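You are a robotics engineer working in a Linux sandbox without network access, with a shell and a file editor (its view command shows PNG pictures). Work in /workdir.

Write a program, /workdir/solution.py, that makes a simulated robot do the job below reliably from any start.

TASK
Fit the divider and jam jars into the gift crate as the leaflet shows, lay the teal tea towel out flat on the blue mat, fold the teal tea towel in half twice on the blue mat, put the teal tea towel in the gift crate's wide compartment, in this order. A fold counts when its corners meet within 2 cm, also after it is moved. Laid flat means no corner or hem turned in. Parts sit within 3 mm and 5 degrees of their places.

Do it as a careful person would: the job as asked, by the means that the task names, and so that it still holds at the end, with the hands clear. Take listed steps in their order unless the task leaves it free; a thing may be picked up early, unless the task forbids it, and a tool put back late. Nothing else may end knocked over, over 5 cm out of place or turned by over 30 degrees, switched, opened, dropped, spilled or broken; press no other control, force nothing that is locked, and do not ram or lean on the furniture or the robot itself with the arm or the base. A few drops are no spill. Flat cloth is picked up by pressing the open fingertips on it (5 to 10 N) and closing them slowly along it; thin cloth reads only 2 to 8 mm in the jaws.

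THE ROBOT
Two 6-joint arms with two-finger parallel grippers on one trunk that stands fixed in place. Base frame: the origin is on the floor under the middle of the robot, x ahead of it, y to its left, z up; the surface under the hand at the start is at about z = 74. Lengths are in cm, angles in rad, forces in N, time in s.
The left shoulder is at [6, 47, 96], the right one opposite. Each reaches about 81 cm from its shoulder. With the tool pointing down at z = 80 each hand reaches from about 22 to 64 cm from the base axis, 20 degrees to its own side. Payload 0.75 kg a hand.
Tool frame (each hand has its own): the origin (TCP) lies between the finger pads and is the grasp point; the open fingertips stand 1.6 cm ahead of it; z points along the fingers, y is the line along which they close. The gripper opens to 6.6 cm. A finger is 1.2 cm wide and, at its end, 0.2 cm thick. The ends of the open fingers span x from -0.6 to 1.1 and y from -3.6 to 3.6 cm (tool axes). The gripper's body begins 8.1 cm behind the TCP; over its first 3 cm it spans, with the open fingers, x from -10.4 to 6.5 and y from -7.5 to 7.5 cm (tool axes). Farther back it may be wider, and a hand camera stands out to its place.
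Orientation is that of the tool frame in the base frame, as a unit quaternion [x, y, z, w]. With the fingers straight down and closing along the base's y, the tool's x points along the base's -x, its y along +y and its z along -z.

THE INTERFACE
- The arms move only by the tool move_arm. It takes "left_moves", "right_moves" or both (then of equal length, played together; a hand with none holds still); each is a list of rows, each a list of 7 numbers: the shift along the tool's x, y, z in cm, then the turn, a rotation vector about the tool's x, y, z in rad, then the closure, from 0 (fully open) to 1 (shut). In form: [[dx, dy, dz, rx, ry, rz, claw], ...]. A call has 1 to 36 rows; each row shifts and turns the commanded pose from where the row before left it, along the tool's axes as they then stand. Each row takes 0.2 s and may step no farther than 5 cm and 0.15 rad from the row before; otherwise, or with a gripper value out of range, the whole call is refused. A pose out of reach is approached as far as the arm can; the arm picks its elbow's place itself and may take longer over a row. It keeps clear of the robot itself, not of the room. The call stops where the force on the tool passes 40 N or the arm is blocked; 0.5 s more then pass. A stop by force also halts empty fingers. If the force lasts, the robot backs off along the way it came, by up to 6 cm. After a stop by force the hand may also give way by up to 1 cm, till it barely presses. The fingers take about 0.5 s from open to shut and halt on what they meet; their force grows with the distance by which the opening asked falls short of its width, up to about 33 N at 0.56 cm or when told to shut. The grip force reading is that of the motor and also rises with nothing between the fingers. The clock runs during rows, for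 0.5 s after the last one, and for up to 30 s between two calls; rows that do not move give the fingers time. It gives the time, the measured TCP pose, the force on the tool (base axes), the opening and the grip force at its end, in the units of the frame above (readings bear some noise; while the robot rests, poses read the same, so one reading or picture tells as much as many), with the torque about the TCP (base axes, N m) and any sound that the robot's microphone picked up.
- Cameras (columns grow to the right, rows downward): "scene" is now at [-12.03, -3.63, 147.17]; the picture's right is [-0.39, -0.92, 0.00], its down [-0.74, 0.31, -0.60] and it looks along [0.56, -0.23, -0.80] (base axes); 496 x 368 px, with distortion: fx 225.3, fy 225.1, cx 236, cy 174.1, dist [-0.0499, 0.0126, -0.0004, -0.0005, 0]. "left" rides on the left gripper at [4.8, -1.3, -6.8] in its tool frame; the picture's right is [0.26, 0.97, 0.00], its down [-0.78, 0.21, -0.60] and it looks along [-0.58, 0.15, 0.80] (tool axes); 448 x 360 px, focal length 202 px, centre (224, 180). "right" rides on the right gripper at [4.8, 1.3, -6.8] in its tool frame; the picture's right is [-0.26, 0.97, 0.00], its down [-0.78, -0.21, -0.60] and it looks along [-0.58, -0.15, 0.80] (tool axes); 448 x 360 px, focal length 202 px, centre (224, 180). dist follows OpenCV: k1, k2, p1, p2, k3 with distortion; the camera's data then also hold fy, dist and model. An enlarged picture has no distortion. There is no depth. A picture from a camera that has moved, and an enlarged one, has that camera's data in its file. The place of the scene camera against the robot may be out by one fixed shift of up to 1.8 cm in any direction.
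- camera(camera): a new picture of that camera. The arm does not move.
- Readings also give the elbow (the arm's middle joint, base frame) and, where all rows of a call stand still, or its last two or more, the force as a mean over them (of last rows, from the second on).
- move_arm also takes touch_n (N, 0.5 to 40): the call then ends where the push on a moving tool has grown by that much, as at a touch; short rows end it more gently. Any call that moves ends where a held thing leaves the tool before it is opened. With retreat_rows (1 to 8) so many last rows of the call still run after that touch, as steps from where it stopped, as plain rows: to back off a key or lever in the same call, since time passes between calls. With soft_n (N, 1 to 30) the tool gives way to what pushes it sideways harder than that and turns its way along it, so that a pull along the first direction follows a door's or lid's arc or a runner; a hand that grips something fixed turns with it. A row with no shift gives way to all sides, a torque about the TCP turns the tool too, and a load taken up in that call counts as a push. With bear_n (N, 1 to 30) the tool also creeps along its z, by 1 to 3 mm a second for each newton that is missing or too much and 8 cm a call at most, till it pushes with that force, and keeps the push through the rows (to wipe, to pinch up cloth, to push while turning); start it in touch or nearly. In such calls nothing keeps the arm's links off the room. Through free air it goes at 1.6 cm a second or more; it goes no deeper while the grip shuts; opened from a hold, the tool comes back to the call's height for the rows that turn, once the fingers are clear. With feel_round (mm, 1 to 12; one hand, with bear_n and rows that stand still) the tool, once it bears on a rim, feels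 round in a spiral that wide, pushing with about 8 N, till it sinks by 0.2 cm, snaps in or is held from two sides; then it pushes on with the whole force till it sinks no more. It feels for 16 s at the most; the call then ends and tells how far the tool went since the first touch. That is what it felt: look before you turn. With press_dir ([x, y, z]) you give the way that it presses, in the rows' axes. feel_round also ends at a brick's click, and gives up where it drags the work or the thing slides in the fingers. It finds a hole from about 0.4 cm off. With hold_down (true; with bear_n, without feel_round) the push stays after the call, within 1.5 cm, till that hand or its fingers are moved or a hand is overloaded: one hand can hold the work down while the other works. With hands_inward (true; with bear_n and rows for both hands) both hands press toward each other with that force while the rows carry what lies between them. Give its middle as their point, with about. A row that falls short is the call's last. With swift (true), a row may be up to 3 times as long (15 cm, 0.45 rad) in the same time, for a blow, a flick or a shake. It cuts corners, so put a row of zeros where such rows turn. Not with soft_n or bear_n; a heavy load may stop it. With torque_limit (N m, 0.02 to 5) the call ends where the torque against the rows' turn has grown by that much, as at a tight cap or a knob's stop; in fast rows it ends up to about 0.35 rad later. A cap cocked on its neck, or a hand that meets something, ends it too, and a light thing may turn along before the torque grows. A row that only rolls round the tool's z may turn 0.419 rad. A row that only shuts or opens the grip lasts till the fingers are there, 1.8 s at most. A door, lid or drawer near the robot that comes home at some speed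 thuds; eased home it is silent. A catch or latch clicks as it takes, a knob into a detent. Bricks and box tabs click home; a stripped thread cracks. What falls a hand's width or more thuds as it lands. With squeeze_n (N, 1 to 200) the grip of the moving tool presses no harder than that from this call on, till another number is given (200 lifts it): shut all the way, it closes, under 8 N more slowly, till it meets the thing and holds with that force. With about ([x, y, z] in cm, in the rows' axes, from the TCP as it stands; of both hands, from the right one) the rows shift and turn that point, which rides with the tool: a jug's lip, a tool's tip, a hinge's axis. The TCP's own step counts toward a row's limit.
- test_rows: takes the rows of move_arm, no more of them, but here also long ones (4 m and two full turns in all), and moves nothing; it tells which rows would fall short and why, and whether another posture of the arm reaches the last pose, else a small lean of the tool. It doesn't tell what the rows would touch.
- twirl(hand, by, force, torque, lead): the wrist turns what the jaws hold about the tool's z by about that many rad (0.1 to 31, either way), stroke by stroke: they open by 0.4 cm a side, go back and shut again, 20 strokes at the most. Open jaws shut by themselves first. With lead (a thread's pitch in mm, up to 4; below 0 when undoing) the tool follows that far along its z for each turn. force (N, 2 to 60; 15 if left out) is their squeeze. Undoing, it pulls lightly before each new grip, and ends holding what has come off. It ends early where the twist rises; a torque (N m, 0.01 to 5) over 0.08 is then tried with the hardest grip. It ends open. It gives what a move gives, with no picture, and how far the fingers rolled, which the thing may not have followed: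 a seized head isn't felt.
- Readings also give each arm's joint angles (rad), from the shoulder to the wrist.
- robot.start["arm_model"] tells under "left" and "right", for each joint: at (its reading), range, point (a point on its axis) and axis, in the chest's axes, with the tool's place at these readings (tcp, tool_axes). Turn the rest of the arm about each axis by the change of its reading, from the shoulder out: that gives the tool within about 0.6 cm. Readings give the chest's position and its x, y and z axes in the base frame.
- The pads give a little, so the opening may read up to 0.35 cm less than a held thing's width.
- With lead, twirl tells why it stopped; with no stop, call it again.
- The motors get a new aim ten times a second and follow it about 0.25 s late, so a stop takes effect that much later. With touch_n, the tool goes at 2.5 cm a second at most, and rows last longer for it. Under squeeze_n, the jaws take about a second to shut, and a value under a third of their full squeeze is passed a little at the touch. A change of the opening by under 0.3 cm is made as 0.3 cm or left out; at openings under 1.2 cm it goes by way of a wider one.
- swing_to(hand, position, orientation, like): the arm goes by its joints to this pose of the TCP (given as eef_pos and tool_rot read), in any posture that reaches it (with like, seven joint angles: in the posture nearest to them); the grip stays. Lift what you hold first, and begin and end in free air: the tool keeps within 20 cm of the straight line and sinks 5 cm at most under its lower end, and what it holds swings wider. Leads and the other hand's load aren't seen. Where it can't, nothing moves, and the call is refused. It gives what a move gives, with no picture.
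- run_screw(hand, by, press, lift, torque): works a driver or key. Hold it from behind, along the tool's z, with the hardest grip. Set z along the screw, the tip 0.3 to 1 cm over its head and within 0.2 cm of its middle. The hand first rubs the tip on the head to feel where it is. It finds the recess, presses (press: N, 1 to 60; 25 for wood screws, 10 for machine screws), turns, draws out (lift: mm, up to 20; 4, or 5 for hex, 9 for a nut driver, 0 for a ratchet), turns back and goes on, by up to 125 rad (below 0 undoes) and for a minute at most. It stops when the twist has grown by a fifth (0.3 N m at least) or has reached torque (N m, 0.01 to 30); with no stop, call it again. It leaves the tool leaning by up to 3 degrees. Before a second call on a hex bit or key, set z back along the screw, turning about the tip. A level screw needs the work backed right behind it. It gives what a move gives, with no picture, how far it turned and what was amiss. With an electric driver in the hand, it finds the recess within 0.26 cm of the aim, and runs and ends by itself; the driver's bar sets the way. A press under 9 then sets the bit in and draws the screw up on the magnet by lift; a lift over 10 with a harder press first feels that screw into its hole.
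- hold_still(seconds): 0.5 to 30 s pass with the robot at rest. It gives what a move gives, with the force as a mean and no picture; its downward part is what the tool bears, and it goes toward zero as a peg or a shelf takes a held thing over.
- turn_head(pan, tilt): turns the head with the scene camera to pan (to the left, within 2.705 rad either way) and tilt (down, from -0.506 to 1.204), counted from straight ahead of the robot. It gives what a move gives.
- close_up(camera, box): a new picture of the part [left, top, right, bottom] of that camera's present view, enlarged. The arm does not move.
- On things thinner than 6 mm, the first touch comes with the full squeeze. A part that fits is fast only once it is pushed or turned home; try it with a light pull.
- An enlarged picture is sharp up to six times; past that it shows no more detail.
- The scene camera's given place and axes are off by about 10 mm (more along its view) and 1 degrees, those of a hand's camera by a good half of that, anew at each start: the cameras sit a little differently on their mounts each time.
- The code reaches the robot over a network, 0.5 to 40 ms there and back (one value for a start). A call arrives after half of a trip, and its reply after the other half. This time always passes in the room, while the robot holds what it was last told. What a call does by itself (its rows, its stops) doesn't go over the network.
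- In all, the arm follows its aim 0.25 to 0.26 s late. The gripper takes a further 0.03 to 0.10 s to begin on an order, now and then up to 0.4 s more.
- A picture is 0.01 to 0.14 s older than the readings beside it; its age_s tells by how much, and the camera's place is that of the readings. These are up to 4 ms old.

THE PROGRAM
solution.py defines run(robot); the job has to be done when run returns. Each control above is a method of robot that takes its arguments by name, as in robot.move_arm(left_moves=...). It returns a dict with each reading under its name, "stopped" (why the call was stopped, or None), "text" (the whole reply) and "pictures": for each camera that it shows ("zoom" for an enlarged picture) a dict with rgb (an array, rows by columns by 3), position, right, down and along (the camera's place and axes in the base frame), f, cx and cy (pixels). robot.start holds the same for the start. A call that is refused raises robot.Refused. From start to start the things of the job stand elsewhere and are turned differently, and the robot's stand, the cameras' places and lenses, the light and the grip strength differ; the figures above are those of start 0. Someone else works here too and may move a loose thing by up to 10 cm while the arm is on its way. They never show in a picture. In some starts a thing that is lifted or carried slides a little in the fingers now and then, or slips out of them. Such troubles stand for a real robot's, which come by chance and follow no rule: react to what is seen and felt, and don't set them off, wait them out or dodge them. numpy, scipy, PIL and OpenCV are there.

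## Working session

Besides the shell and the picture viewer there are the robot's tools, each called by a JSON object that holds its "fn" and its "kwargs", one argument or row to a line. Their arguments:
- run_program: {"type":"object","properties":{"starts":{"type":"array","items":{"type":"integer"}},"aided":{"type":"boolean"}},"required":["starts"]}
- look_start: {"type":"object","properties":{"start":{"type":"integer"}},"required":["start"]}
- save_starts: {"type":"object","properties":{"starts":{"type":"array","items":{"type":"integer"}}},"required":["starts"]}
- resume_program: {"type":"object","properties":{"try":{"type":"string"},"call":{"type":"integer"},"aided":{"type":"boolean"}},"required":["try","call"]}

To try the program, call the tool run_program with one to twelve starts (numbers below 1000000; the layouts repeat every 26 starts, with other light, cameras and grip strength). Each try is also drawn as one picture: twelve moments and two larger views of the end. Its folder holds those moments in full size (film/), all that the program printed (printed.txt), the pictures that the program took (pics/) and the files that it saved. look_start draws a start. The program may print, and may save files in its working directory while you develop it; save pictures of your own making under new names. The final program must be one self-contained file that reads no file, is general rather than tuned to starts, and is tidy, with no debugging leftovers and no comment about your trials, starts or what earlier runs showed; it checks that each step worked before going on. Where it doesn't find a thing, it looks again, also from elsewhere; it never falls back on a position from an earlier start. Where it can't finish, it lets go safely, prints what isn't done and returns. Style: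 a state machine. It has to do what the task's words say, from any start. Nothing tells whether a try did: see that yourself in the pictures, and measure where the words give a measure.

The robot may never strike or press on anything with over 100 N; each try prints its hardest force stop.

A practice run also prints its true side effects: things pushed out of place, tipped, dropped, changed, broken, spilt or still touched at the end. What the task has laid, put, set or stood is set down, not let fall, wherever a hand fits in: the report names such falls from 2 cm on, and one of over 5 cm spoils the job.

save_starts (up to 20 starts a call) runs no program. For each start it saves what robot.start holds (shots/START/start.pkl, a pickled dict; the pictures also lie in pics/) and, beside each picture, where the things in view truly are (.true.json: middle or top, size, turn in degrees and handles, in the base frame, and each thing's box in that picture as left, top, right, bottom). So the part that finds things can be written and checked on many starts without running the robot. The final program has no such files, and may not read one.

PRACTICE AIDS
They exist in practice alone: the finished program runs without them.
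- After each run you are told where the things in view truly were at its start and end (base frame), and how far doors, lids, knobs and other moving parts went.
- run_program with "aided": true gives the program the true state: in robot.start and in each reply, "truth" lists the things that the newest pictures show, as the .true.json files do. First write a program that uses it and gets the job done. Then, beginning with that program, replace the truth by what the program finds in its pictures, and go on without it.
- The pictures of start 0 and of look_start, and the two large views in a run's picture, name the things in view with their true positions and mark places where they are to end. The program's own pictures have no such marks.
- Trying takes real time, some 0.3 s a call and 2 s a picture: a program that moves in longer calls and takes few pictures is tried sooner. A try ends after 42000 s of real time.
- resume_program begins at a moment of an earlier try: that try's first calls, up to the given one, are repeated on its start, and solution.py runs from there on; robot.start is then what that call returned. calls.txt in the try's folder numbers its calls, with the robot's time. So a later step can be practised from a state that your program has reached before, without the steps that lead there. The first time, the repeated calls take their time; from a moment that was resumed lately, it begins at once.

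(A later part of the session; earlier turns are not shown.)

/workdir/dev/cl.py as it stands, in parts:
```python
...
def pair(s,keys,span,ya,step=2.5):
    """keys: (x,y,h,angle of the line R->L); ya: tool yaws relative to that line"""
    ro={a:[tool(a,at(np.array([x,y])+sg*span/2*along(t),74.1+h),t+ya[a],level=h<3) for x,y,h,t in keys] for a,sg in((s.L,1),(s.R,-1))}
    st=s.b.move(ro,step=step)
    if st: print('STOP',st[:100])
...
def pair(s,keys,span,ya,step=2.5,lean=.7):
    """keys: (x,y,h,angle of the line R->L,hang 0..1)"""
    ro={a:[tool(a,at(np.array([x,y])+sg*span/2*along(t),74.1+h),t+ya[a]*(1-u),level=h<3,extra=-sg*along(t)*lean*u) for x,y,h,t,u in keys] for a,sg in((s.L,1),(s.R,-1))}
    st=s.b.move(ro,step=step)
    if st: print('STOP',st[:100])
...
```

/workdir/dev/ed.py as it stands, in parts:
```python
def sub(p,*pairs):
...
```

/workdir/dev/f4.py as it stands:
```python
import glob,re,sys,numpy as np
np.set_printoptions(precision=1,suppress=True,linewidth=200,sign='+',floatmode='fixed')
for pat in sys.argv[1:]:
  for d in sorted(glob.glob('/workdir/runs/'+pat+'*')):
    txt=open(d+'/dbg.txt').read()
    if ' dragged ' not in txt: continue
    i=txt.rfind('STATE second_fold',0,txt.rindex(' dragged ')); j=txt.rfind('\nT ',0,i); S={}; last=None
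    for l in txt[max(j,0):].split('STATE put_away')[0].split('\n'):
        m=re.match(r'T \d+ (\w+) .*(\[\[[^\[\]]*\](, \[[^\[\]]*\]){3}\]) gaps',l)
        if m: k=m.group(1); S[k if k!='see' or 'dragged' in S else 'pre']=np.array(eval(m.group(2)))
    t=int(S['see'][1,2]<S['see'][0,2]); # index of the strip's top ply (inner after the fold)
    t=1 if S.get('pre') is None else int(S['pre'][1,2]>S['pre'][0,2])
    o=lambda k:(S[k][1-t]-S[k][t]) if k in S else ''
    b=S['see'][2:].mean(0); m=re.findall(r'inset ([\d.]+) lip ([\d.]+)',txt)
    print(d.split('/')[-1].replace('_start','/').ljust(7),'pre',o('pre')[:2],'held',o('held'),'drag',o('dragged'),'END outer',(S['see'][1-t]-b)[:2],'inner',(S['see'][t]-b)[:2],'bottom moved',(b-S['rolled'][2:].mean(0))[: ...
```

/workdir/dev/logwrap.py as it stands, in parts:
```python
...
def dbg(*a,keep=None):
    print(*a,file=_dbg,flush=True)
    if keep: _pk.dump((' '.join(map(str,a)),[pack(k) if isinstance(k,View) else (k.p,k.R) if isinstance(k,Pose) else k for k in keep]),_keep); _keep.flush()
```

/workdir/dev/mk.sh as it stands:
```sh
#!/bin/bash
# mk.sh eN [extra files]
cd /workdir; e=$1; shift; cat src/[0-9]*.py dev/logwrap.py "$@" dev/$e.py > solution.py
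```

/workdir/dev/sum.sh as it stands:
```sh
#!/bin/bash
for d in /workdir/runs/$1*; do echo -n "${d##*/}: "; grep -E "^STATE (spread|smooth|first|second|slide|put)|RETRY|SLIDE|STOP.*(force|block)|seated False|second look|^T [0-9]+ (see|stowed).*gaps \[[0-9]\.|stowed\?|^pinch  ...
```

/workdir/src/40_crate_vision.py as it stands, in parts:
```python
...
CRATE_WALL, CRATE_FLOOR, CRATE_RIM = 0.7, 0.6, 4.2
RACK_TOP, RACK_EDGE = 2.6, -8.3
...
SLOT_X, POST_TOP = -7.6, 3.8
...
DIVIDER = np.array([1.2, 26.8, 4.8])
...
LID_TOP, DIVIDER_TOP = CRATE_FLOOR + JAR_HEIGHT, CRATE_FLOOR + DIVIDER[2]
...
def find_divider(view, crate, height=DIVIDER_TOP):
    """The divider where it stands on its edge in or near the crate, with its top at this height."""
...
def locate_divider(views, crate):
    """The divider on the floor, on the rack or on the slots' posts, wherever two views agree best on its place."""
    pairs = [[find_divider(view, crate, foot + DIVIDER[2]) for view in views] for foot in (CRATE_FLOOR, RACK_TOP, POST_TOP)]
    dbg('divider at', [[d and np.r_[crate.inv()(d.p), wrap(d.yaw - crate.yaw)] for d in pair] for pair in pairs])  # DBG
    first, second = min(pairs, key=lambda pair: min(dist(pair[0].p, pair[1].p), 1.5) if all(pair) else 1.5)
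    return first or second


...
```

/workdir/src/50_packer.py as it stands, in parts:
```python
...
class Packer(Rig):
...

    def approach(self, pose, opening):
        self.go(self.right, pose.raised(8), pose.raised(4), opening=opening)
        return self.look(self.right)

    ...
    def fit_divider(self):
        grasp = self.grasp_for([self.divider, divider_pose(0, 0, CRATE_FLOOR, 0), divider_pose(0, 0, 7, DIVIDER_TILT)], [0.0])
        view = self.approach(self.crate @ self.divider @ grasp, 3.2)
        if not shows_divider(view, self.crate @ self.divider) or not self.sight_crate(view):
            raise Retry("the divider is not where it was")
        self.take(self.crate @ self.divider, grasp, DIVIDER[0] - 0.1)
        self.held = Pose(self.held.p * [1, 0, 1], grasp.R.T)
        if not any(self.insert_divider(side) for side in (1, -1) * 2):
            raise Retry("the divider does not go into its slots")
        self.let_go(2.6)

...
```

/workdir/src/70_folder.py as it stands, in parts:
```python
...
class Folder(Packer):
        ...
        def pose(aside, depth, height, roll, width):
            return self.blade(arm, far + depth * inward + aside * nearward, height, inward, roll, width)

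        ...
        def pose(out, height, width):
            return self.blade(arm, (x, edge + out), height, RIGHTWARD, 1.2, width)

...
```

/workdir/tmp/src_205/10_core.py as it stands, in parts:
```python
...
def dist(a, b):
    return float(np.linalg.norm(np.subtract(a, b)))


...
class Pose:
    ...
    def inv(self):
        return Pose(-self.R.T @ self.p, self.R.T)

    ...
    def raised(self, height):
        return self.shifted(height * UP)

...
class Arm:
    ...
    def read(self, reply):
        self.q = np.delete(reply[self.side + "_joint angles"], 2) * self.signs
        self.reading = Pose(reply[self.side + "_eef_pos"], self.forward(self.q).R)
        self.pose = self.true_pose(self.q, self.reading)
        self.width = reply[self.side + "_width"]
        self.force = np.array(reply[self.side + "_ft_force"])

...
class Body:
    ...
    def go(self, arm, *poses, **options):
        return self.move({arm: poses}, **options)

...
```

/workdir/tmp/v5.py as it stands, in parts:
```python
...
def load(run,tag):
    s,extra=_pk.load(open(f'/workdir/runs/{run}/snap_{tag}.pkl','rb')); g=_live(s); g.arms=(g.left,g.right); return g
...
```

```bash
cd /workdir && grep -v SNAP runs/211*/dbg.txt | cut -c1-330 | head -30;  sed -n '/STATE put_away/,$p' runs/212*/dbg.txt | grep -E "^T .* (lifted|held|hang|down|stowed|see)|^pinch 0|behind|RETRY|edges" | sed -E 's/top [0-9.]+ open [0-9.]+//; s/box \[\[.*\]\] \[\[/[[/' | cut -c1-170; python3 dev/f4.py 213; grep "  near" runs/213*/dbg.txt
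```

```text
FROM 210_start2 57
STATE check_crate 0
crate two views ['red', 'yellow', 'green', 'purple', 'pink']
divider at [[array([-3.86, -0.91,  5.45, -0.01]), array([-6.23, -1.39,  5.45, -0.01])], [array([-5.68, -0.75,  7.45, -0.01]), array([-6.59, -5.66,  7.44, -0.01])], [array([-6.77,  0.12,  8.65, -0.01]), array([-6.78, -6.51,  8.64, -0.01])]]
crate 0.85 [ 0.   -0.01 -0.01]
STATE place_divider 6
RETRY place_divider the divider is not where it was
STATE check_crate 8
crate two views ['red', 'yellow', 'green', 'purple', 'pink']
divider at [[array([-8.41,  0.15,  5.44,  0.  ]), array([-8.15, -0.16,  5.43,  0.  ])], [array([-10.11,   0.8 ,   7.44,   0.  ]), None], [array([-11.13,   2.4 ,   8.64,   0.  ]), None]]
crate 0.90 [ 0.01 -0.   -0.01]
STATE place_divider 14
crate 0.62 [ 0.01 -0.08 -0.13]
take 1.39 [0.21 0.11 1.13]
SLIP [-8.06  0.1  11.39]
RETRY place_divider a part slipped out of the fingers
STATE check_crate 20
crate two views ['red', 'yellow', 'green', 'purple', 'pink']
divider at [[array([-13.69,   0.22,   5.45,  -0.05]), array([-9.35,  0.43,  5.45, -0.02])], [array([-15.22,   0.82,   7.45,  -0.05]), array([-9.44,  1.2 ,  7.45, -0.02])], [array([-16.05,   3.22,   8.65,  -0.05]), array([-12.45,   1.63,   8.65,  -0.01])]]
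crate 0.74 None
crate 0.59 None
RETRY check_crate the crate could not be made out
STATE check_crate 29
crate two views ['red', 'yellow', 'green', 'purple', 'pink']
divider at [[array([-13.62,   1.62,   5.45,  -0.05]), array([-9.4 ,  0.34,  5.45, -0.02])], [array([-15.22,   0.82,   7.45,  -0.05]), array([-12.64,  -1.39,   7.45,  -0.01])], [array([-16.04,   3.27,   8.65,  -0.05]), array([-12.5 ,   1.61,   8.65,  -0.01])]]
crate 0.73 None
crate 0.60 None
RETRY check_crate the crate could not be made out
STATE check_crate 38
crate two views ['red', 'yellow', 'green', 'purple', 'pink']
pinch 0.43 [37.01  0.34 74.88]
T 23 held w 0.0 0.43  [[32.3, -3.3, 77.3], [32.4, -3.7, 76.8], [31.9, -3.1, 76.2], [31.8, -3.6, 75.2]] gaps [0.6, 1.1, 2.2, 1.0, 1.2, 1.7]
  behind 0.00
T 28 lifted w 0.0 0.38  [[31.5, 4.0, 88.9], [31.6, 3.7, 89.1], [31.3, 3.9, 88.2], [31.5, 2.2, 87.4]] gaps [0.4, 1.9, 2.3, 1.0, 0.7, 2.3]
T 34 hang w 0.0 0.38  [[28.5, -50.5, 107.9], [28.7, -50.4, 108.3], [28.8, -50.7, 107.4], [30.4, -50.7, 107.2]] gaps [0.5, 1.6, 2.0, 1.0, 0.6, 2.0]
T 36 down w 0.0 0.49  [[49.6, -50.2, 78.6], [51.1, -49.9, 79.5], [52.0, -50.3, 78.2], [52.3, -50.4, 77.9]] gaps [1.8, 0.4, 2.8, 1.6, 2.4, 2.1]
T 46 stowed w 0.0 2.5  [[54.1, -50.4, 75.1], [54.5, -50.3, 74.9], [53.9, -50.5, 74.9], [54.0, -50.8, 74.7]] gaps [0.5, 0.4, 0.6, 0.6, 0.3, 0.7]
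213/14  pre [+0.1 +0.2] held [+0.5 +0.1 -0.6] drag [+0.6 +0.8 -0.4] END outer [-0.1 +0.0] inner [-0.4 -0.2] bottom moved [+0.2 -4.0] ('5.8', '2.1')
  near 29.81 [29.81 -2.78]
```

```bash
cd /workdir && python3 - <<'E'
exec(open('/workdir/dev/ed.py').read())
sub('src/40_crate_vision.py',
(("    pairs = [[find_divider(view","    dbg('divider at'"),
'''
    def discord(pair):
        if not all(pair):
            return 1.2
        x, y, _ = np.abs(pair[0].inv()(pair[1].p))
        _, off_middle, height = np.abs(crate.inv()(pair[0].p))
        return x + 0.1 * min(y, 2) + 0.3 * min(off_middle, 2) + 0.07 * (height - DIVIDER_TOP)

    pairs = [[find_divider(view, crate, foot + DIVIDER[2]) for view in views] for foot in (CRATE_FLOOR, RACK_TOP, POST_TOP)]
'''),
("min(pairs, key=lambda pair: min(dist(pair[0].p, pair[1].p), 1.5) if all(pair) else 1.5)","min(pairs, key=discord)"))
sub('src/50_packer.py',
("""    def approach(self, pose, opening):
        self.go(self.right, pose.raised(8), pose.raised(4), opening=opening)""","""    def approach(self, pose, opening, height=4.0):
        self.go(self.right, pose.raised(height + 4), pose.raised(height), opening=opening)"""),
("self.approach(self.crate @ self.divider @ grasp, 3.2)","self.approach(self.crate @ self.divider @ grasp, 3.2, 5.5)"))
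E
bash dev/mk.sh res dev/tw.py; printf "210_start2 57 g.until='place_jars'\n" > tmp/run
```

```text
(no output)
```

{"fn": "resume_program", "kwargs": {
  "try": "210_start2",
  "call": 57,
  "aided": true
}}

```text
start 2: the program ran to its end; ended at 149 s after 39 calls; force stops 0; side effects: none; picture: runs/214_start2/film.png
truly, at the start (base frame, cm): crate divider middle [50.6, -40.5, 77.0], turned -5.0 degrees; strawberry jam jar middle [62.7, -37.0, 78.0], turned -5.0 degrees; quince jam jar middle [56.6, -32.2, 78.0], turned -5.0 degrees; gooseberry jam jar middle [62.0, -45.9, 78.0], turned -5.0 degrees; rhubarb jam jar middle [55.2, -49.7, 78.0], turned -5.0 degrees; blackberry jam jar middle [55.9, -40.9, 78.0], turned -5.0 degrees; teal tea towel middle [47.5, 28.4, 75.5], its own corners [[52.0, 10.7, 74.1], [66.6, 19.8, 74.1], [28.9, 34.3, 74.1], [33.5, 22.2, 74.1]], 37% lying open; blue mat top [45.0, 3.0, 74.0], turned -90.0 degrees; gift crate's wide compartment top [56.7, -41.0, 74.6], turned -5.0 degrees; gift crate middle [53.1, -40.7, 76.1], turned -5.0 degrees
truly, at the end (base frame, cm): crate divider middle [44.9, -40.2, 77.0], turned -5.0 degrees; strawberry jam jar middle [62.2, -36.9, 78.0], turned -5.0 degrees; quince jam jar middle [56.0, -32.1, 78.0], turned -5.0 degrees; gooseberry jam jar middle [61.4, -45.9, 78.0], turned -5.0 degrees; rhubarb jam jar middle [54.6, -49.7, 78.0], turned -5.0 degrees; blackberry jam jar middle [55.4, -40.9, 78.0], turned -5.0 degrees; teal tea towel middle [47.5, 28.4, 75.5], its own corners [[52.0, 10.7, 74.1], [66.6, 19.8, 74.1], [28.9, 34.3, 74.1], [33.5, 22.2, 74.1]], 37% lying open; blue mat top [45.0, 3.0, 74.0], turned -90.0 degrees; gift crate's wide compartment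 top [56.0, -41.0, 74.6], turned -5.0 degrees; gift crate middle [52.5, -40.7, 76.1], turned -5.0 degrees
```

```bash
cd /workdir && grep -v SNAP runs/214*/dbg.txt | cut -c1-130 | head -30; bash dev/mk.sh full dev/tw.py
```

```text
FROM 210_start2 57
STATE check_crate 0
crate two views ['red', 'yellow', 'green', 'purple', 'pink']
divider at [[array([-3.86, -0.91,  5.45, -0.01]), array([-6.36, -1.6 ,  5.45, -0.02])], [array([-5.69, -0.77,  7.45, -0.01]), arra
crate 0.86 [ 0.   -0.   -0.01]
STATE place_divider 6
crate 0.97 [ 0.01 -0.15 -0.1 ]
take 1.12 [ 0.01 -0.07 -0.11]
crate 0.98 [0.02 0.08 0.01]
landed [ 0.8  -0.06  4.07]
sweep 1.3 [0.88 0.1  3.73] [-15.9 -13.4  22.1]
sweep drop 0.39
sweep 0.5 [-0.36 -0.02  2.79] [11.6  1.6  0.4]
seated True [-8.1  -0.09  4.82]
STATE check_crate 33
crate two views ['red', 'yellow', 'green', 'purple', 'pink']
divider at [[array([-7.61, -0.02,  5.44,  0.  ]), array([-7.61, -0.11,  5.43,  0.  ])], [array([-9.3 ,  1.36,  7.44,  0.  ]), arra
crate 0.92 [ 0.   -0.   -0.02]
STATE place_jars 39
```

{"fn": "run_program", "kwargs": {
  "starts": [26,27,29,31,32,34,35,36,37,38,41,48],
  "aided": true
}}

```text
start 26: the program ran to its end; ended at 532 s after 359 calls; force stops 0; side effects: none; picture: runs/215_start26/film.png
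truly, at the start (base frame, cm): crate divider middle [51.5, -46.5, 77.0], turned 170.0 degrees; strawberry jam jar middle [39.1, -49.0, 78.0], turned 170.0 degrees; quince jam jar middle [44.8, -54.3, 78.0], turned 170.0 degrees; gooseberry jam jar middle [40.6, -40.1, 78.0], turned 170.0 degrees; rhubarb jam jar middle [47.7, -37.0, 78.0], turned 170.0 degrees; blackberry jam jar middle [46.2, -45.6, 78.0], turned 170.0 degrees; teal tea towel middle [45.3, 19.8, 75.5], its own corners [[56.1, 5.2, 74.1], [66.2, 19.0, 74.1], [25.9, 18.1, 74.1], [34.6, 8.8, 74.1]], 37% lying open; blue mat top [45.0, -7.0, 74.0], turned -90.0 degrees; gift crate's wide compartment top [45.5, -45.5, 74.6], turned 170.0 degrees; gift crate middle [49.0, -46.1, 76.1], turned 170.0 degrees
truly, at the end (base frame, cm): crate divider middle [57.0, -47.8, 77.0], turned 170.0 degrees; strawberry jam jar middle [62.4, -38.1, 78.0], turned 170.0 degrees; quince jam jar middle [61.3, -43.4, 78.0], turned 172.0 degrees; gooseberry jam jar middle [60.4, -48.5, 78.0], turned 170.0 degrees; rhubarb jam jar middle [59.4, -53.7, 78.0], turned 170.0 degrees; blackberry jam jar middle [58.7, -58.9, 78.0], turned 173.0 degrees; teal tea towel middle [45.8, -46.4, 75.1], its own corners [[36.6, -56.0, 75.2], [36.5, -56.0, 75.0], [36.8, -55.9, 74.8], [36.4, -55.5, 74.7]], 25% lying open; blue mat top [45.0, -7.0, 74.0], turned -90.0 degrees; gift crate's wide compartment top [45.9, -45.9, 74.6], turned 170.0 degrees; gift crate middle [49.5, -46.5, 76.1], turned 170.0 degrees
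Done.

start 27: the program ran to its end; ended at 510 s after 343 calls; force stops 0; side effects: none; picture: runs/215_start27/film.png
truly, at the start (base frame, cm): crate divider middle [37.8, -46.5, 77.0], turned -14.0 degrees; strawberry jam jar middle [50.3, -44.9, 78.0], turned -14.0 degrees; quince jam jar middle [45.0, -39.2, 78.0], turned -14.0 degrees; gooseberry jam jar middle [48.2, -53.7, 78.0], turned -14.0 degrees; rhubarb jam jar middle [40.8, -56.3, 78.0], turned -14.0 degrees; blackberry jam jar middle [42.9, -47.8, 78.0], turned -14.0 degrees; teal tea towel middle [44.0, 20.8, 75.5], its own corners [[54.7, 6.0, 74.1], [65.0, 19.7, 74.1], [24.6, 19.6, 74.1], [32.3, 9.9, 74.1]], 37% lying open; blue mat top [45.0, -7.0, 74.0], turned -90.0 degrees; gift crate's wide compartment top [43.7, -47.9, 74.6], turned -14.0 degrees; gift crate middle [40.2, -47.1, 76.1], turned -14.0 degrees
truly, at the end (base frame, cm): crate divider middle [32.7, -45.2, 77.0], turned -14.0 degrees; strawberry jam jar middle [26.8, -54.6, 78.0], turned -13.0 degrees; quince jam jar middle [28.0, -49.5, 78.0], turned -14.0 degrees; gooseberry jam jar middle [29.2, -44.4, 78.0], turned -14.0 degrees; rhubarb jam jar middle [30.6, -39.2, 78.0], turned -14.0 degrees; blackberry jam jar middle [31.7, -34.1, 78.0], turned -14.0 degrees; teal tea towel middle [43.3, -48.3, 75.1], its own corners [[33.2, -57.3, 75.1], [33.2, -57.2, 74.9], [33.9, -57.2, 74.8], [33.3, -56.8, 74.7]], 26% lying open; blue mat top [45.0, -7.0, 74.0], turned -90.0 degrees; gift crate's wide compartment top [43.5, -47.8, 74.6], turned -14.0 degrees; gift crate middle [40.0, -46.9, 76.1], turned -14.0 degrees
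Done.

start 29: the program ran to its end; ended at 545 s after 380 calls; force stops 0; side effects: none; picture: runs/215_start29/film.png
truly, at the start (base frame, cm): crate divider middle [41.2, -50.1, 77.0], turned 91.0 degrees; strawberry jam jar middle [36.6, -38.4, 78.0], turned 91.0 degrees; quince jam jar middle [32.4, -44.9, 78.0], turned 91.0 degrees; gooseberry jam jar middle [45.6, -38.2, 78.0], turned 91.0 degrees; rhubarb jam jar middle [50.0, -44.7, 78.0], turned 91.0 degrees; blackberry jam jar middle [41.2, -44.8, 78.0], turned 91.0 degrees; teal tea towel middle [44.6, 17.2, 75.5], its own corners [[54.7, 1.9, 74.1], [65.5, 15.2, 74.1], [25.1, 16.7, 74.1], [33.4, 6.8, 74.1]], 37% lying open; blue mat top [45.0, -7.0, 74.0], turned -90.0 degrees; gift crate's wide compartment top [41.1, -44.0, 74.6], turned 91.0 degrees; gift crate middle [41.2, -47.6, 76.1], turned 91.0 degrees
truly, at the end (base frame, cm): crate divider middle [41.2, -55.4, 77.0], turned 90.0 degrees; strawberry jam jar middle [51.7, -59.0, 78.0], turned 90.0 degrees; quince jam jar middle [46.5, -58.9, 78.0], turned 90.0 degrees; gooseberry jam jar middle [41.0, -59.0, 78.0], turned 91.0 degrees; rhubarb jam jar middle [36.0, -59.0, 78.0], turned 91.0 degrees; blackberry jam jar middle [30.6, -59.0, 78.0], turned 91.0 degrees; teal tea towel middle [40.4, -44.6, 75.0], its own corners [[51.2, -52.1, 75.1], [51.2, -52.2, 74.9], [52.0, -51.1, 74.8], [51.8, -51.6, 74.7]], 26% lying open; blue mat top [45.0, -7.0, 74.0], turned -90.0 degrees; gift crate's wide compartment top [41.0, -44.3, 74.6], turned 90.0 degrees; gift crate middle [41.0, -47.8, 76.1], turned 90.0 degrees
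Done.

start 31: the program ran to its end; ended at 513 s after 347 calls; force stops 0; side effects: none; picture: runs/215_start31/film.png
truly, at the start (base frame, cm): crate divider middle [48.3, -49.6, 77.0], turned -99.0 degrees; strawberry jam jar middle [50.9, -62.0, 78.0], turned -99.0 degrees; quince jam jar middle [56.1, -56.3, 78.0], turned -99.0 degrees; gooseberry jam jar middle [42.0, -60.6, 78.0], turned -99.0 degrees; rhubarb jam jar middle [38.8, -53.5, 78.0], turned -99.0 degrees; blackberry jam jar middle [47.5, -54.9, 78.0], turned -99.0 degrees; teal tea towel middle [44.6, 22.6, 75.5], its own corners [[52.3, 6.1, 74.1], [65.0, 17.6, 74.1], [25.3, 25.0, 74.1], [32.0, 13.9, 74.1]], 37% lying open; blue mat top [45.0, -7.0, 74.0], turned -90.0 degrees; gift crate's wide compartment top [47.3, -55.6, 74.6], turned -99.0 degrees; gift crate middle [47.9, -52.1, 76.1], turned -99.0 degrees
truly, at the end (base frame, cm): crate divider middle [49.1, -44.4, 77.0], turned -99.0 degrees; strawberry jam jar middle [39.4, -39.3, 78.0], turned -99.0 degrees; quince jam jar middle [44.4, -40.0, 78.0], turned -99.0 degrees; gooseberry jam jar middle [49.9, -40.8, 78.0], turned -99.0 degrees; rhubarb jam jar middle [55.1, -41.6, 78.0], turned -99.0 degrees; blackberry jam jar middle [60.1, -42.6, 78.0], turned -95.0 degrees; teal tea towel middle [47.4, -55.5, 75.0], its own corners [[37.2, -47.2, 75.2], [37.4, -46.3, 75.1], [38.4, -46.0, 74.8], [38.6, -45.8, 74.7]], 26% lying open; blue mat top [45.0, -7.0, 74.0], turned -90.0 degrees; gift crate's wide compartment top [47.5, -55.4, 74.6], turned -99.0 degrees; gift crate middle [48.0, -51.8, 76.1], turned -99.0 degrees
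Done.

start 32: the program ran to its end; ended at 310 s after 237 calls; force stops 0; side effects: none; picture: runs/215_start32/film.png
truly, at the start (base frame, cm): crate divider middle [43.1, -50.1, 77.0], turned 58.0 degrees; strawberry jam jar middle [45.6, -37.7, 78.0], turned 58.0 degrees; quince jam jar middle [38.5, -40.9, 78.0], turned 58.0 degrees; gooseberry jam jar middle [53.2, -42.6, 78.0], turned 58.0 degrees; rhubarb jam jar middle [53.3, -50.4, 78.0], turned 58.0 degrees; blackberry jam jar middle [45.9, -45.6, 78.0], turned 58.0 degrees; teal tea towel middle [46.9, 21.2, 75.5], its own corners [[56.6, 5.7, 74.1], [67.7, 18.8, 74.1], [27.4, 21.1, 74.1], [35.4, 11.0, 74.1]], 37% lying open; blue mat top [45.0, -7.0, 74.0], turned -90.0 degrees; gift crate's wide compartment top [46.3, -45.0, 74.6], turned 58.0 degrees; gift crate middle [44.4, -48.0, 76.1], turned 58.0 degrees
truly, at the end (base frame, cm): crate divider middle [40.2, -54.6, 77.0], turned 57.0 degrees; strawberry jam jar middle [41.6, -48.6, 76.8], turned 51.0 degrees; quince jam jar middle [42.6, -60.6, 78.0], turned 57.0 degrees; gooseberry jam jar middle [53.0, -42.8, 78.0], turned 57.0 degrees; rhubarb jam jar middle [33.9, -54.7, 78.0], turned 58.0 degrees; blackberry jam jar middle [29.3, -51.9, 78.0], turned 57.0 degrees; teal tea towel middle [46.9, 21.2, 75.5], its own corners [[56.6, 5.7, 74.1], [67.7, 18.8, 74.1], [27.4, 21.1, 74.1], [35.4, 11.0, 74.1]], 37% lying open; blue mat top [45.0, -7.0, 74.0], turned -90.0 degrees; gift crate's wide compartment top [46.1, -45.2, 74.6], turned 57.0 degrees; gift crate middle [44.2, -48.2, 76.1], turned 57.0 degrees
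place_jars: a part slipped out of the fingers
place_jars: the red jar is not where it was
place_jars: the red jar is not where it was
place_jars: the red jar is not where it was
place_jars: the red jar is not where it was
place_jars: the red jar is not where it was
place_jars: the red jar is not where it was
place_jars: the red jar is not where it was
place_jars: the red jar is not where it was
place_jars: the red jar is not where it was
place_jars: the red jar is not where it was
place_jars: the red jar is not where it was
Not done: fit the jars, lay the towel out flat, fold the towel, fold the towel again, put the towel in the crate

start 34: the program ran to its end; ended at 536 s after 362 calls; force stops 0; side effects: none; picture: runs/215_start34/film.png
truly, at the start (base frame, cm): crate divider middle [49.7, -43.9, 77.0], turned -175.0 degrees; strawberry jam jar middle [38.3, -49.3, 78.0], turned -175.0 degrees; quince jam jar middle [45.1, -53.1, 78.0], turned -175.0 degrees; gooseberry jam jar middle [37.6, -40.4, 78.0], turned -175.0 degrees; rhubarb jam jar middle [43.7, -35.6, 78.0], turned -175.0 degrees; blackberry jam jar middle [44.4, -44.3, 78.0], turned -175.0 degrees; teal tea towel middle [45.0, 18.0, 75.5], its own corners [[56.9, 4.2, 74.1], [66.0, 18.7, 74.1], [25.8, 15.1, 74.1], [35.2, 6.3, 74.1]], 37% lying open; blue mat top [45.0, -7.0, 74.0], turned -90.0 degrees; gift crate's wide compartment top [43.6, -44.4, 74.6], turned -175.0 degrees; gift crate middle [47.2, -44.1, 76.1], turned -175.0 degrees
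truly, at the end (base frame, cm): crate divider middle [55.4, -43.5, 77.0], turned -176.0 degrees; strawberry jam jar middle [58.1, -32.6, 78.0], turned -176.0 degrees; quince jam jar middle [58.6, -37.9, 78.0], turned -176.0 degrees; gooseberry jam jar middle [59.0, -43.4, 78.0], turned -176.0 degrees; rhubarb jam jar middle [59.4, -48.5, 78.0], turned -172.0 degrees; blackberry jam jar middle [59.7, -53.8, 78.0], turned -175.0 degrees; teal tea towel middle [43.7, -44.5, 74.9], its own corners [[37.1, -55.8, 75.2], [37.2, -56.4, 75.1], [37.9, -56.3, 74.8], [37.3, -56.2, 74.7]], 26% lying open; blue mat top [45.0, -7.0, 74.0], turned -90.0 degrees; gift crate's wide compartment top [44.2, -44.5, 74.6], turned -176.0 degrees; gift crate middle [47.7, -44.2, 76.1], turned -176.0 degrees
Done.

start 35: the program ran to its end; ended at 702 s after 489 calls; force stops 0; side effects: none; picture: runs/215_start35/film.png
truly, at the start (base frame, cm): crate divider middle [49.2, -46.9, 77.0], turned 24.0 degrees; strawberry jam jar middle [58.2, -38.0, 78.0], turned 24.0 degrees; quince jam jar middle [50.5, -36.7, 78.0], turned 24.0 degrees; gooseberry jam jar middle [61.8, -46.2, 78.0], turned 24.0 degrees; rhubarb jam jar middle [57.6, -52.8, 78.0], turned 24.0 degrees; blackberry jam jar middle [54.1, -44.8, 78.0], turned 24.0 degrees; teal tea towel middle [41.4, 19.9, 75.4], its own corners [[53.7, 6.3, 74.1], [62.3, 21.1, 74.1], [22.2, 16.3, 74.1], [31.5, 7.5, 74.1]], 37% lying open; blue mat top [45.0, -7.0, 74.0], turned -90.0 degrees; gift crate's wide compartment top [54.8, -44.5, 74.6], turned 24.0 degrees; gift crate middle [51.5, -45.9, 76.1], turned 24.0 degrees
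truly, at the end (base frame, cm): crate divider middle [44.8, -49.4, 77.0], turned 24.0 degrees; strawberry jam jar middle [46.0, -60.5, 78.0], turned 32.0 degrees; quince jam jar middle [43.6, -55.7, 78.0], turned 25.0 degrees; gooseberry jam jar middle [41.5, -50.9, 78.0], turned 24.0 degrees; rhubarb jam jar middle [39.3, -46.0, 78.0], turned 24.0 degrees; blackberry jam jar middle [37.1, -41.2, 78.0], turned 30.0 degrees; teal tea towel middle [55.4, -45.2, 75.0], its own corners [[52.8, -58.3, 75.2], [52.7, -58.4, 75.0], [53.0, -57.9, 74.9], [52.5, -57.9, 74.7]], 26% lying open; blue mat top [45.0, -7.0, 74.0], turned -90.0 degrees; gift crate's wide compartment top [54.9, -44.7, 74.6], turned 24.0 degrees; gift crate middle [51.6, -46.2, 76.1], turned 24.0 degrees
place_divider: a part slipped out of the fingers
place_jars: the red jar does not go into its pocket
place_jars: the red jar does not go into its pocket
Done.

start 36: the program ran to its end; ended at 515 s after 339 calls; force stops 0; side effects: none; picture: runs/215_start36/film.png
truly, at the start (base frame, cm): crate divider middle [47.2, -48.4, 77.0], turned 140.0 degrees; strawberry jam jar middle [35.3, -44.3, 78.0], turned 140.0 degrees; quince jam jar middle [37.5, -51.7, 78.0], turned 140.0 degrees; gooseberry jam jar middle [41.1, -37.4, 78.0], turned 140.0 degrees; rhubarb jam jar middle [48.8, -38.3, 78.0], turned 140.0 degrees; blackberry jam jar middle [43.2, -45.0, 78.0], turned 140.0 degrees; teal tea towel middle [44.0, 22.9, 75.5], its own corners [[47.5, 5.0, 74.1], [62.6, 13.2, 74.1], [25.8, 29.9, 74.1], [29.7, 17.5, 74.1]], 37% lying open; blue mat top [45.0, -7.0, 74.0], turned -90.0 degrees; gift crate's wide compartment top [42.6, -44.5, 74.6], turned 140.0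 degrees; gift crate middle [45.3, -46.8, 76.1], turned 140.0 degrees
truly, at the end (base frame, cm): crate divider middle [51.6, -52.1, 77.0], turned 140.0 degrees; strawberry jam jar middle [61.1, -46.4, 78.0], turned 140.0 degrees; quince jam jar middle [57.6, -50.5, 78.0], turned 140.0 degrees; gooseberry jam jar middle [54.2, -54.3, 78.0], turned 139.0 degrees; rhubarb jam jar middle [50.8, -58.5, 78.0], turned 140.0 degrees; blackberry jam jar middle [47.3, -62.5, 78.0], turned 140.0 degrees; teal tea towel middle [42.7, -45.2, 75.0], its own corners [[29.9, -49.1, 75.2], [29.6, -48.9, 75.0], [30.0, -48.1, 74.9], [30.1, -48.0, 74.7]], 26% lying open; blue mat top [45.0, -7.0, 74.0], turned -90.0 degrees; gift crate's wide compartment top [42.9, -44.9, 74.6], turned 140.0 degrees; gift crate middle [45.6, -47.2, 76.1], turned 140.0 degrees
Done.

start 37: the program ran to its end; ended at 518 s after 367 calls; force stops 0; side effects: none; picture: runs/215_start37/film.png
truly, at the start (base frame, cm): crate divider middle [51.4, -51.7, 77.0], turned 135.0 degrees; strawberry jam jar middle [39.8, -46.5, 78.0], turned 135.0 degrees; quince jam jar middle [41.4, -54.1, 78.0], turned 135.0 degrees; gooseberry jam jar middle [46.2, -40.1, 78.0], turned 135.0 degrees; rhubarb jam jar middle [53.8, -41.7, 78.0], turned 135.0 degrees; blackberry jam jar middle [47.6, -47.9, 78.0], turned 135.0 degrees; teal tea towel middle [46.0, 20.6, 75.5], its own corners [[58.5, 7.4, 74.1], [66.9, 22.3, 74.1], [26.9, 16.9, 74.1], [36.7, 8.5, 74.1]], 37% lying open; blue mat top [45.0, -7.0, 74.0], turned -90.0 degrees; gift crate's wide compartment top [47.1, -47.4, 74.6], turned 135.0 degrees; gift crate middle [49.6, -49.9, 76.1], turned 135.0 degrees
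truly, at the end (base frame, cm): crate divider middle [55.4, -55.5, 77.0], turned 135.0 degrees; strawberry jam jar middle [65.4, -50.7, 78.0], turned 134.0 degrees; quince jam jar middle [61.6, -54.2, 78.0], turned 140.0 degrees; gooseberry jam jar middle [57.8, -58.0, 78.0], turned 135.0 degrees; rhubarb jam jar middle [53.9, -61.7, 78.0], turned 135.0 degrees; blackberry jam jar middle [50.2, -65.4, 78.0], turned 135.0 degrees; teal tea towel middle [46.4, -47.3, 75.0], its own corners [[33.4, -50.2, 75.2], [33.0, -50.3, 75.0], [33.7, -49.9, 74.9], [33.6, -49.6, 74.7]], 27% lying open; blue mat top [45.0, -7.0, 74.0], turned -90.0 degrees; gift crate's wide compartment top [47.4, -47.6, 74.6], turned 135.0 degrees; gift crate middle [49.9, -50.1, 76.1], turned 135.0 degrees
Done.

start 38: the program ran to its end; ended at 597 s after 412 calls; force stops 0; side effects: none; picture: runs/215_start38/film.png
truly, at the start (base frame, cm): crate divider middle [45.8, -45.3, 77.0], turned -103.0 degrees; strawberry jam jar middle [47.7, -57.8, 78.0], turned -103.0 degrees; quince jam jar middle [53.3, -52.4, 78.0], turned -103.0 degrees; gooseberry jam jar middle [38.9, -55.8, 78.0], turned -103.0 degrees; rhubarb jam jar middle [36.1, -48.5, 78.0], turned -103.0 degrees; blackberry jam jar middle [44.7, -50.4, 78.0], turned -103.0 degrees; teal tea towel middle [48.3, 22.9, 75.5], its own corners [[52.8, 5.2, 74.1], [67.4, 14.2, 74.1], [29.7, 28.8, 74.1], [34.4, 16.7, 74.1]], 37% lying open; blue mat top [45.0, -7.0, 74.0], turned -90.0 degrees; gift crate's wide compartment top [44.5, -51.2, 74.6], turned -103.0 degrees; gift crate middle [45.3, -47.7, 76.1], turned -103.0 degrees
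truly, at the end (base frame, cm): crate divider middle [46.8, -40.0, 77.0], turned -102.0 degrees; strawberry jam jar middle [37.3, -34.3, 78.0], turned -102.0 degrees; quince jam jar middle [42.4, -35.3, 78.0], turned -102.0 degrees; gooseberry jam jar middle [47.8, -36.5, 78.0], turned -102.0 degrees; rhubarb jam jar middle [52.8, -37.6, 78.0], turned -102.0 degrees; blackberry jam jar middle [57.9, -38.9, 78.0], turned -103.0 degrees; teal tea towel middle [44.4, -51.0, 75.0], its own corners [[53.7, -61.0, 75.4], [53.5, -61.2, 75.3], [53.4, -60.4, 74.8], [53.1, -60.5, 74.7]], 26% lying open; blue mat top [45.0, -7.0, 74.0], turned -90.0 degrees; gift crate's wide compartment top [44.5, -50.9, 74.6], turned -102.0 degrees; gift crate middle [45.3, -47.4, 76.1], turned -102.0 degrees
smooth: the towel is out of reach
smooth: the towel is out of reach
Done.

start 41: the program ran to its end; ended at 225 s after 167 calls; force stops 0; side effects: none; picture: runs/215_start41/film.png
truly, at the start (base frame, cm): crate divider middle [51.0, -53.6, 77.0], turned 111.0 degrees; strawberry jam jar middle [42.5, -44.3, 78.0], turned 111.0 degrees; quince jam jar middle [40.9, -51.9, 78.0], turned 111.0 degrees; gooseberry jam jar middle [50.9, -41.0, 78.0], turned 111.0 degrees; rhubarb jam jar middle [57.3, -45.5, 78.0], turned 111.0 degrees; blackberry jam jar middle [49.1, -48.7, 78.0], turned 111.0 degrees; teal tea towel middle [47.2, 18.5, 75.5], its own corners [[54.6, 1.9, 74.1], [67.5, 13.2, 74.1], [27.9, 21.2, 74.1], [34.3, 10.1, 74.1]], 37% lying open; blue mat top [45.0, -7.0, 74.0], turned -90.0 degrees; gift crate's wide compartment top [48.8, -48.0, 74.6], turned 111.0 degrees; gift crate middle [50.1, -51.3, 76.1], turned 111.0 degrees
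truly, at the end (base frame, cm): crate divider middle [51.4, -54.8, 75.2], turned 112.0 degrees; strawberry jam jar middle [42.5, -44.3, 78.0], turned 111.0 degrees; quince jam jar middle [40.9, -51.9, 78.0], turned 111.0 degrees; gooseberry jam jar middle [50.9, -41.0, 78.0], turned 111.0 degrees; rhubarb jam jar middle [57.3, -45.5, 78.0], turned 111.0 degrees; blackberry jam jar middle [48.4, -47.4, 78.0], turned 112.0 degrees; teal tea towel middle [47.2, 18.5, 75.5], its own corners [[54.6, 1.9, 74.1], [67.5, 13.2, 74.1], [27.9, 21.2, 74.1], [34.3, 10.1, 74.1]], 37% lying open; blue mat top [45.0, -7.0, 74.0], turned -90.0 degrees; gift crate's wide compartment top [48.8, -48.0, 74.6], turned 111.0 degrees; gift crate middle [50.1, -51.3, 76.1], turned 111.0 degrees
place_divider: a part slipped out of the fingers
place_divider: the grip missed
place_divider: the grip missed
place_divider: the grip missed
place_divider: the grip missed
place_divider: the grip missed
place_divider: the grip missed
check_crate: the divider is not in view
place_divider: the grip missed
Not done: fit the divider, fit the jars, lay the towel out flat, fold the towel, fold the towel again, put the towel in the crate

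start 48: the program ran to its end; ended at 505 s after 340 calls; force stops 0; side effects: none; picture: runs/215_start48/film.png
truly, at the start (base frame, cm): crate divider middle [41.5, -48.3, 77.0], turned 91.0 degrees; strawberry jam jar middle [36.9, -36.6, 78.0], turned 91.0 degrees; quince jam jar middle [32.7, -43.1, 78.0], turned 91.0 degrees; gooseberry jam jar middle [45.9, -36.4, 78.0], turned 91.0 degrees; rhubarb jam jar middle [50.3, -42.9, 78.0], turned 91.0 degrees; blackberry jam jar middle [41.5, -43.0, 78.0], turned 91.0 degrees; teal tea towel middle [42.3, 21.4, 75.4], its own corners [[56.6, 10.0, 74.1], [62.8, 26.0, 74.1], [23.8, 15.1, 74.1], [35.0, 8.0, 74.1]], 37% lying open; blue mat top [45.0, -7.0, 74.0], turned -90.0 degrees; gift crate's wide compartment top [41.5, -42.2, 74.6], turned 91.0 degrees; gift crate middle [41.5, -45.8, 76.1], turned 91.0 degrees
truly, at the end (base frame, cm): crate divider middle [41.5, -53.8, 77.0], turned 91.0 degrees; strawberry jam jar middle [52.1, -57.3, 78.0], turned 91.0 degrees; quince jam jar middle [46.8, -57.4, 78.0], turned 91.0 degrees; gooseberry jam jar middle [41.6, -57.4, 78.0], turned 91.0 degrees; rhubarb jam jar middle [36.3, -57.6, 78.0], turned 91.0 degrees; blackberry jam jar middle [31.1, -57.6, 78.0], turned 91.0 degrees; teal tea towel middle [41.4, -42.7, 75.0], its own corners [[52.7, -50.2, 75.1], [52.6, -50.5, 74.9], [51.9, -49.9, 74.8], [51.8, -50.2, 74.7]], 26% lying open; blue mat top [45.0, -7.0, 74.0], turned -90.0 degrees; gift crate's wide compartment top [41.4, -42.7, 74.6], turned 91.0 degrees; gift crate middle [41.4, -46.2, 76.1], turned 91.0 degrees
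Done.
```

```bash
cd /workdir; python3 dev/f4.py 215; bash dev/sum.sh 215
```

```text
215/26  pre [-0.1 +0.0] held [-0.1 -0.1 -0.2] drag [+0.1 +0.7 -0.4] END outer [-0.6 +0.3] inner [-0.4 -0.2] bottom moved [+0.2 -3.3] ('5.9', '2.0')
215/27  pre [-0.2 +0.1] held [-0.1 +0.0 -0.1] drag [-0.1 +0.2 +0.0] END outer [-0.8 +0.0] inner [-0.6 -0.4] bottom moved [+0.0 -3.0] ('6.0', '1.9')
215/29  pre [+0.2 +0.3] held [+0.3 +0.2 -0.1] drag [+0.1 +0.2 +0.1] END outer [-0.8 +1.2] inner [-0.7 +0.8] bottom moved [+0.0 -3.5] ('5.9', '2.0')
215/31  pre [+0.0 +0.1] held [+1.5 +0.2 -0.6] drag [+1.4 +0.8 +0.0] END outer [+0.9 -0.7] inner [+0.1 -0.9] bottom moved [+0.2 -3.5] ('6.0', '2.1')
215/34  pre [+0.1 +0.2] held [-0.1 +0.0 -0.2] drag [+0.1 +0.1 +0.0] END outer [-0.7 +0.9] inner [-0.5 -0.4] bottom moved [+0.1 -3.1] ('6.0', '1.9')
215/35  pre [-0.1 +0.0] held [+0.0 -0.1 -0.2] drag [+0.1 +0.4 -0.2] END outer [-0.4 -0.4] inner [-0.4 -0.5] bottom moved [+0.1 -3.3] ('5.9', '2.1')
215/36  pre [+0.2 +0.2] held [+0.0 +0.0 -0.4] drag [+0.0 +0.5 -0.3] END outer [+0.1 -0.8] inner [-0.1 -0.8] bottom moved [+0.7 -3.9] ('5.9', '2.1')
215/37  pre [+0.0 -0.1] held [+0.1 -0.2 -0.2] drag [+0.2 +0.5 -0.3] END outer [-0.3 -0.1] inner [-0.4 -0.8] bottom moved [+0.2 -1.2] ('6.0', '2.0')
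215/38  pre [-0.1 -0.4] held [+0.0 -0.1 +0.2] drag [+0.2 -0.3 +0.0] END outer [-0.8 -0.1] inner [-0.6 -0.3] bottom moved [+0.4 -3.6] ('5.8', '2.1')
215/48  pre [-0.1 +0.0] held [+0.0 +0.0 -0.1] drag [+0.1 +0.2 -0.2] END outer [-0.5 -0.5] inner [-0.6 -0.5] bottom moved [+0.2 -3.2] ('6.0', '2.0')
215_start26: spread 210;spread 221;first_fold 253;[0.1,0.5];second_fold 273;w0.31;[0.5,0.4,0.8,0.5,0.7,0.4];slide_back 303;[0.5,0.4,0.8,0.6,0.7,0.5];put_away 313;w0.44;stowed? 163 0.0 0.068;END [0.2,0.6,0.7,0.4,0.5,0.6]; jarF=3
215_start27: spread 193;spread 204;first_fold 236;[0.3,0.4];second_fold 257;w0.29;[0.4,0.4,0.9,0.9,1.1,0.7];slide_back 287;[0.5,0.3,0.8,0.9,0.9,0.7];put_away 297;w0.43;stowed? 172 0.0 0.059;END [0.2,0.7,0.6,0.7,0.8,0.5]; jarF=0
215_start29: spread 233;spread 244;first_fold 276;[0.4,0.3];second_fold 296;w0.27;[0.5,0.3,1.6,1.2,1.6,1.1];slide_back 324;[0.5,0.3,1.5,1.2,1.6,1.0];put_away 334;w0.46;stowed? 172 0.0 0.018;END [0.2,0.5,0.9,1.4,1.3,0.9]; jarF=6
215_start31: spread 198;spread 209;first_fold 241;[0.2,0.3];second_fold 261;w0.34;[0.9,0.3,1.5,1.0,1.3,1.0];slide_back 291;[0.9,0.2,1.5,0.9,1.3,1.0];put_away 301;w0.43;stowed? 180 0.0 0.050;END [0.9,0.3,2.0,1.1,1.7,1.4]; jarF=1
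215_start32: RETRY place_jars a part slipped out of the fingers;RETRY place_jars the red jar is not where it was;RETRY place_jars the red jar is not where it was;RETRY place_jars the red jar is not where it was;RETRY place_jars the red jar is not where it was;RETRY place_jars the red jar is not where it was;RETRY place_jars the red jar is not where it was;RETRY place_jars the red jar is not where it was;RETRY place_jars the red jar is not where it was;RETRY place_jars the red jar is not where it was;RETRY place_jars the red jar is not where it was;RETRY place_jars the red jar is not where it was; jarF=0
215_start34: spread 212;spread 223;first_fold 255;[0.2,0.5];second_fold 276;w0.25;[1.5,0.4,1.4,0.8,1.4,0.8];slide_back 306;[1.3,0.5,1.3,0.9,1.2,0.7];put_away 316;w0.42;stowed? 184 0.0 0.011;END [0.6,0.6,0.7,0.8,1.0,0.5]; jarF=3
215_start35: RETRY place_divider a part slipped out of the fingers;seated False [-7.28 -0.24  7.22];RETRY place_jars the red jar does not go into its pocket;RETRY place_jars the red jar does not go into its pocket;SLIDE -0.51;spread 340;spread 351;first_fold 383;[0.2,0.3];second_fold 403;w0.26;[0.2,0.3,0.7,0.7,0.7,0.6];slide_back 433;[0.2,0.3,0.7,0.8,0.8,0.7];put_away 443;w0.38;stowed? 148 0.0 0.010;END [0.2,0.5,0.7,0.6,0.5,0.6]; jarF=10
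215_start36: spread 190;spread 201;first_fold 233;[0.3,0.2];second_fold 253;w0.3;[0.3,0.2,0.9,0.9,0.9,0.9];slide_back 283;[0.3,0.2,0.9,0.8,0.9,0.8];put_away 293;w0.41;stowed? 171 0.0 0.065;END [0.4,0.2,1.2,0.9,1.0,1.1]; jarF=0
215_start37: spread 228;spread 239;first_fold 271;[0.2,0.4];second_fold 291;w0.32;[0.7,0.3,0.6,1.0,0.5,0.9];put_away 321;w0.42;stowed? 147 0.0 0.051;END [0.5,0.4,0.8,0.8,0.5,1.0]; jarF=6
215_start38: spread 212;spread 223;smooth 255;RETRY smooth the towel is out of reach;smooth 258;RETRY smooth the towel is out of reach;spread 261;smooth 293;first_fold 306;[0.4,0.2];second_fold 326;w0.31;[0.2,0.2,1.0,0.9,0.9,1.1];slide_back 356;[0.3,0.2,1.1,1.0,0.9,1.1];put_away 366;w0.44;stowed? 169 0.0 0.017;END [0.3,0.3,1.0,0.9,0.9,1.0]; jarF=3
215_start41: RETRY place_divider a part slipped out of the fingers;RETRY place_divider the grip missed;RETRY place_divider the grip missed;RETRY place_divider the grip missed;RETRY place_divider the grip missed;RETRY place_divider the grip missed;RETRY place_divider the grip missed;RETRY check_crate the divider is not in view;RETRY place_divider the grip missed; jarF=0
215_start48: spread 191;spread 202;first_fold 234;[0.2,0.4];second_fold 254;w0.31;[0.4,0.4,0.7,0.9,0.9,0.7];slide_back 284;[0.3,0.3,0.8,0.9,0.9,0.7];put_away 294;w0.39;stowed? 169 0.0 0.018;END [0.4,0.3,1.0,0.9,0.9,0.9]; jarF=0
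```

```bash
cd /workdir && cat > dev/sl.py <<'E'
import sys,pickle,glob,numpy as np
def log(d):
    with open(d+'/log.pkl','rb') as f:
        while True:
            try: yield pickle.load(f)
            except EOFError: return
for d in sorted(glob.glob('/workdir/runs/'+sys.argv[1]+'*')):
    try: L=list(log(d))
    except Exception: continue
    took=None; n=0
    for i,(name,k,r,_) in enumerate(L):
        w=r.get('right_width'); f=r.get('right_finger_force')
        if w is None: continue
        if took is None and w>.9 and f>15: took=(i,r['time_s'],w,r['right_eef_pos']); n+=1
        elif took and (w<.5 or f<3):
            rows=k.get('right_moves')
            if rows and rows[-1][6]==1 or name=='swing_to':
                T=lambda j:{t['name']:t for t in L[j][2].get('truth') or []}
                a=T(took[0]); nm=min((x for x in a if 'jar' in x or 'divider' in x),key=lambda x:np.linalg.norm(np.subtract(a[x]['middle'][:2],took[3][:2])),default=None)
                j=next((j for j in range(i+1,len(L)) if L[j][0]=='close_up'),i); b=T(j).get(nm,{}); c=T(j).get('gift crate')
                def loc(p): 
                    y=np.radians(c[[k for k in c if 'turn' in k][0]]); v=np.subtract(p,c['middle']); return np.round([v[0]*np.cos(y)+v[1]*np.sin(y),-v[0]*np.sin(y)+v[1]*np.cos(y),p[2]-74],1).tolist()
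                if c and b: print(d[14:],'grip#',n,nm[:10],'call',i,'after %.1fs'%(r['time_s']-took[1]),(r['stopped'] or '')[11:17],'/',len(rows or []),'hand',loc(r['right_eef_pos']),'->',loc(b['middle']),{k:v for k,v in b.items() if 'tilt' in k or 'lean' in k})
            took=None
E
python3 dev/sl.py ''; python3 - <<'E'
import pickle
f=open('/workdir/runs/215_start32/log.pkl','rb')
while True:
    try: x=pickle.load(f)
    except EOFError: break
print([t for t in x[2]['truth'] if 'straw' in t['name'] or 'divider' in t['name']])
E
```

```text
[{'name': 'crate divider', 'centre': [40.2, -54.6, 77.0], 'size': [1.2, 26.8, 4.8], 'yaw': 57.0, 'tilt': 0, 'foot_top_z': [74.6, 79.4]}, {'name': 'strawberry jam jar', 'centre': [41.6, -48.6, 76.8], 'size': [4.6, 4.6, 6.8], 'yaw': 51.0, 'tilt': 91, 'foot_top_z': [73.6, 80.0]}]Traceback (most recent call last):
  File "/workdir/dev/sl.py", line 19, in <module>
    a=T(took[0]); nm=min((x for x in a if 'jar' in x or 'divider' in x),key=lambda x:np.linalg.norm(np.subtract(a[x]['middle'][:2],took[3][:2])),default=None)
                     ~~~^^^^^^^^^^^^^^^^^^^^^^^^^^^^^^^^^^^^^^^^^^^^^^^^^^^^^^^^^^^^^^^^^^^^^^^^^^^^^^^^^^^^^^^^^^^^^^^^^^^^^^^^^^^^^^^^^^^^^^^^^^^^^^^^^^^^^^
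  File "/workdir/dev/sl.py", line 19, in <lambda>
    a=T(took[0]); nm=min((x for x in a if 'jar' in x or 'divider' in x),key=lambda x:np.linalg.norm(np.subtract(a[x]['middle'][:2],took[3][:2])),default=None)
                                                                                                                ~~~~^^^^^^^^^^
KeyError: 'middle'
```

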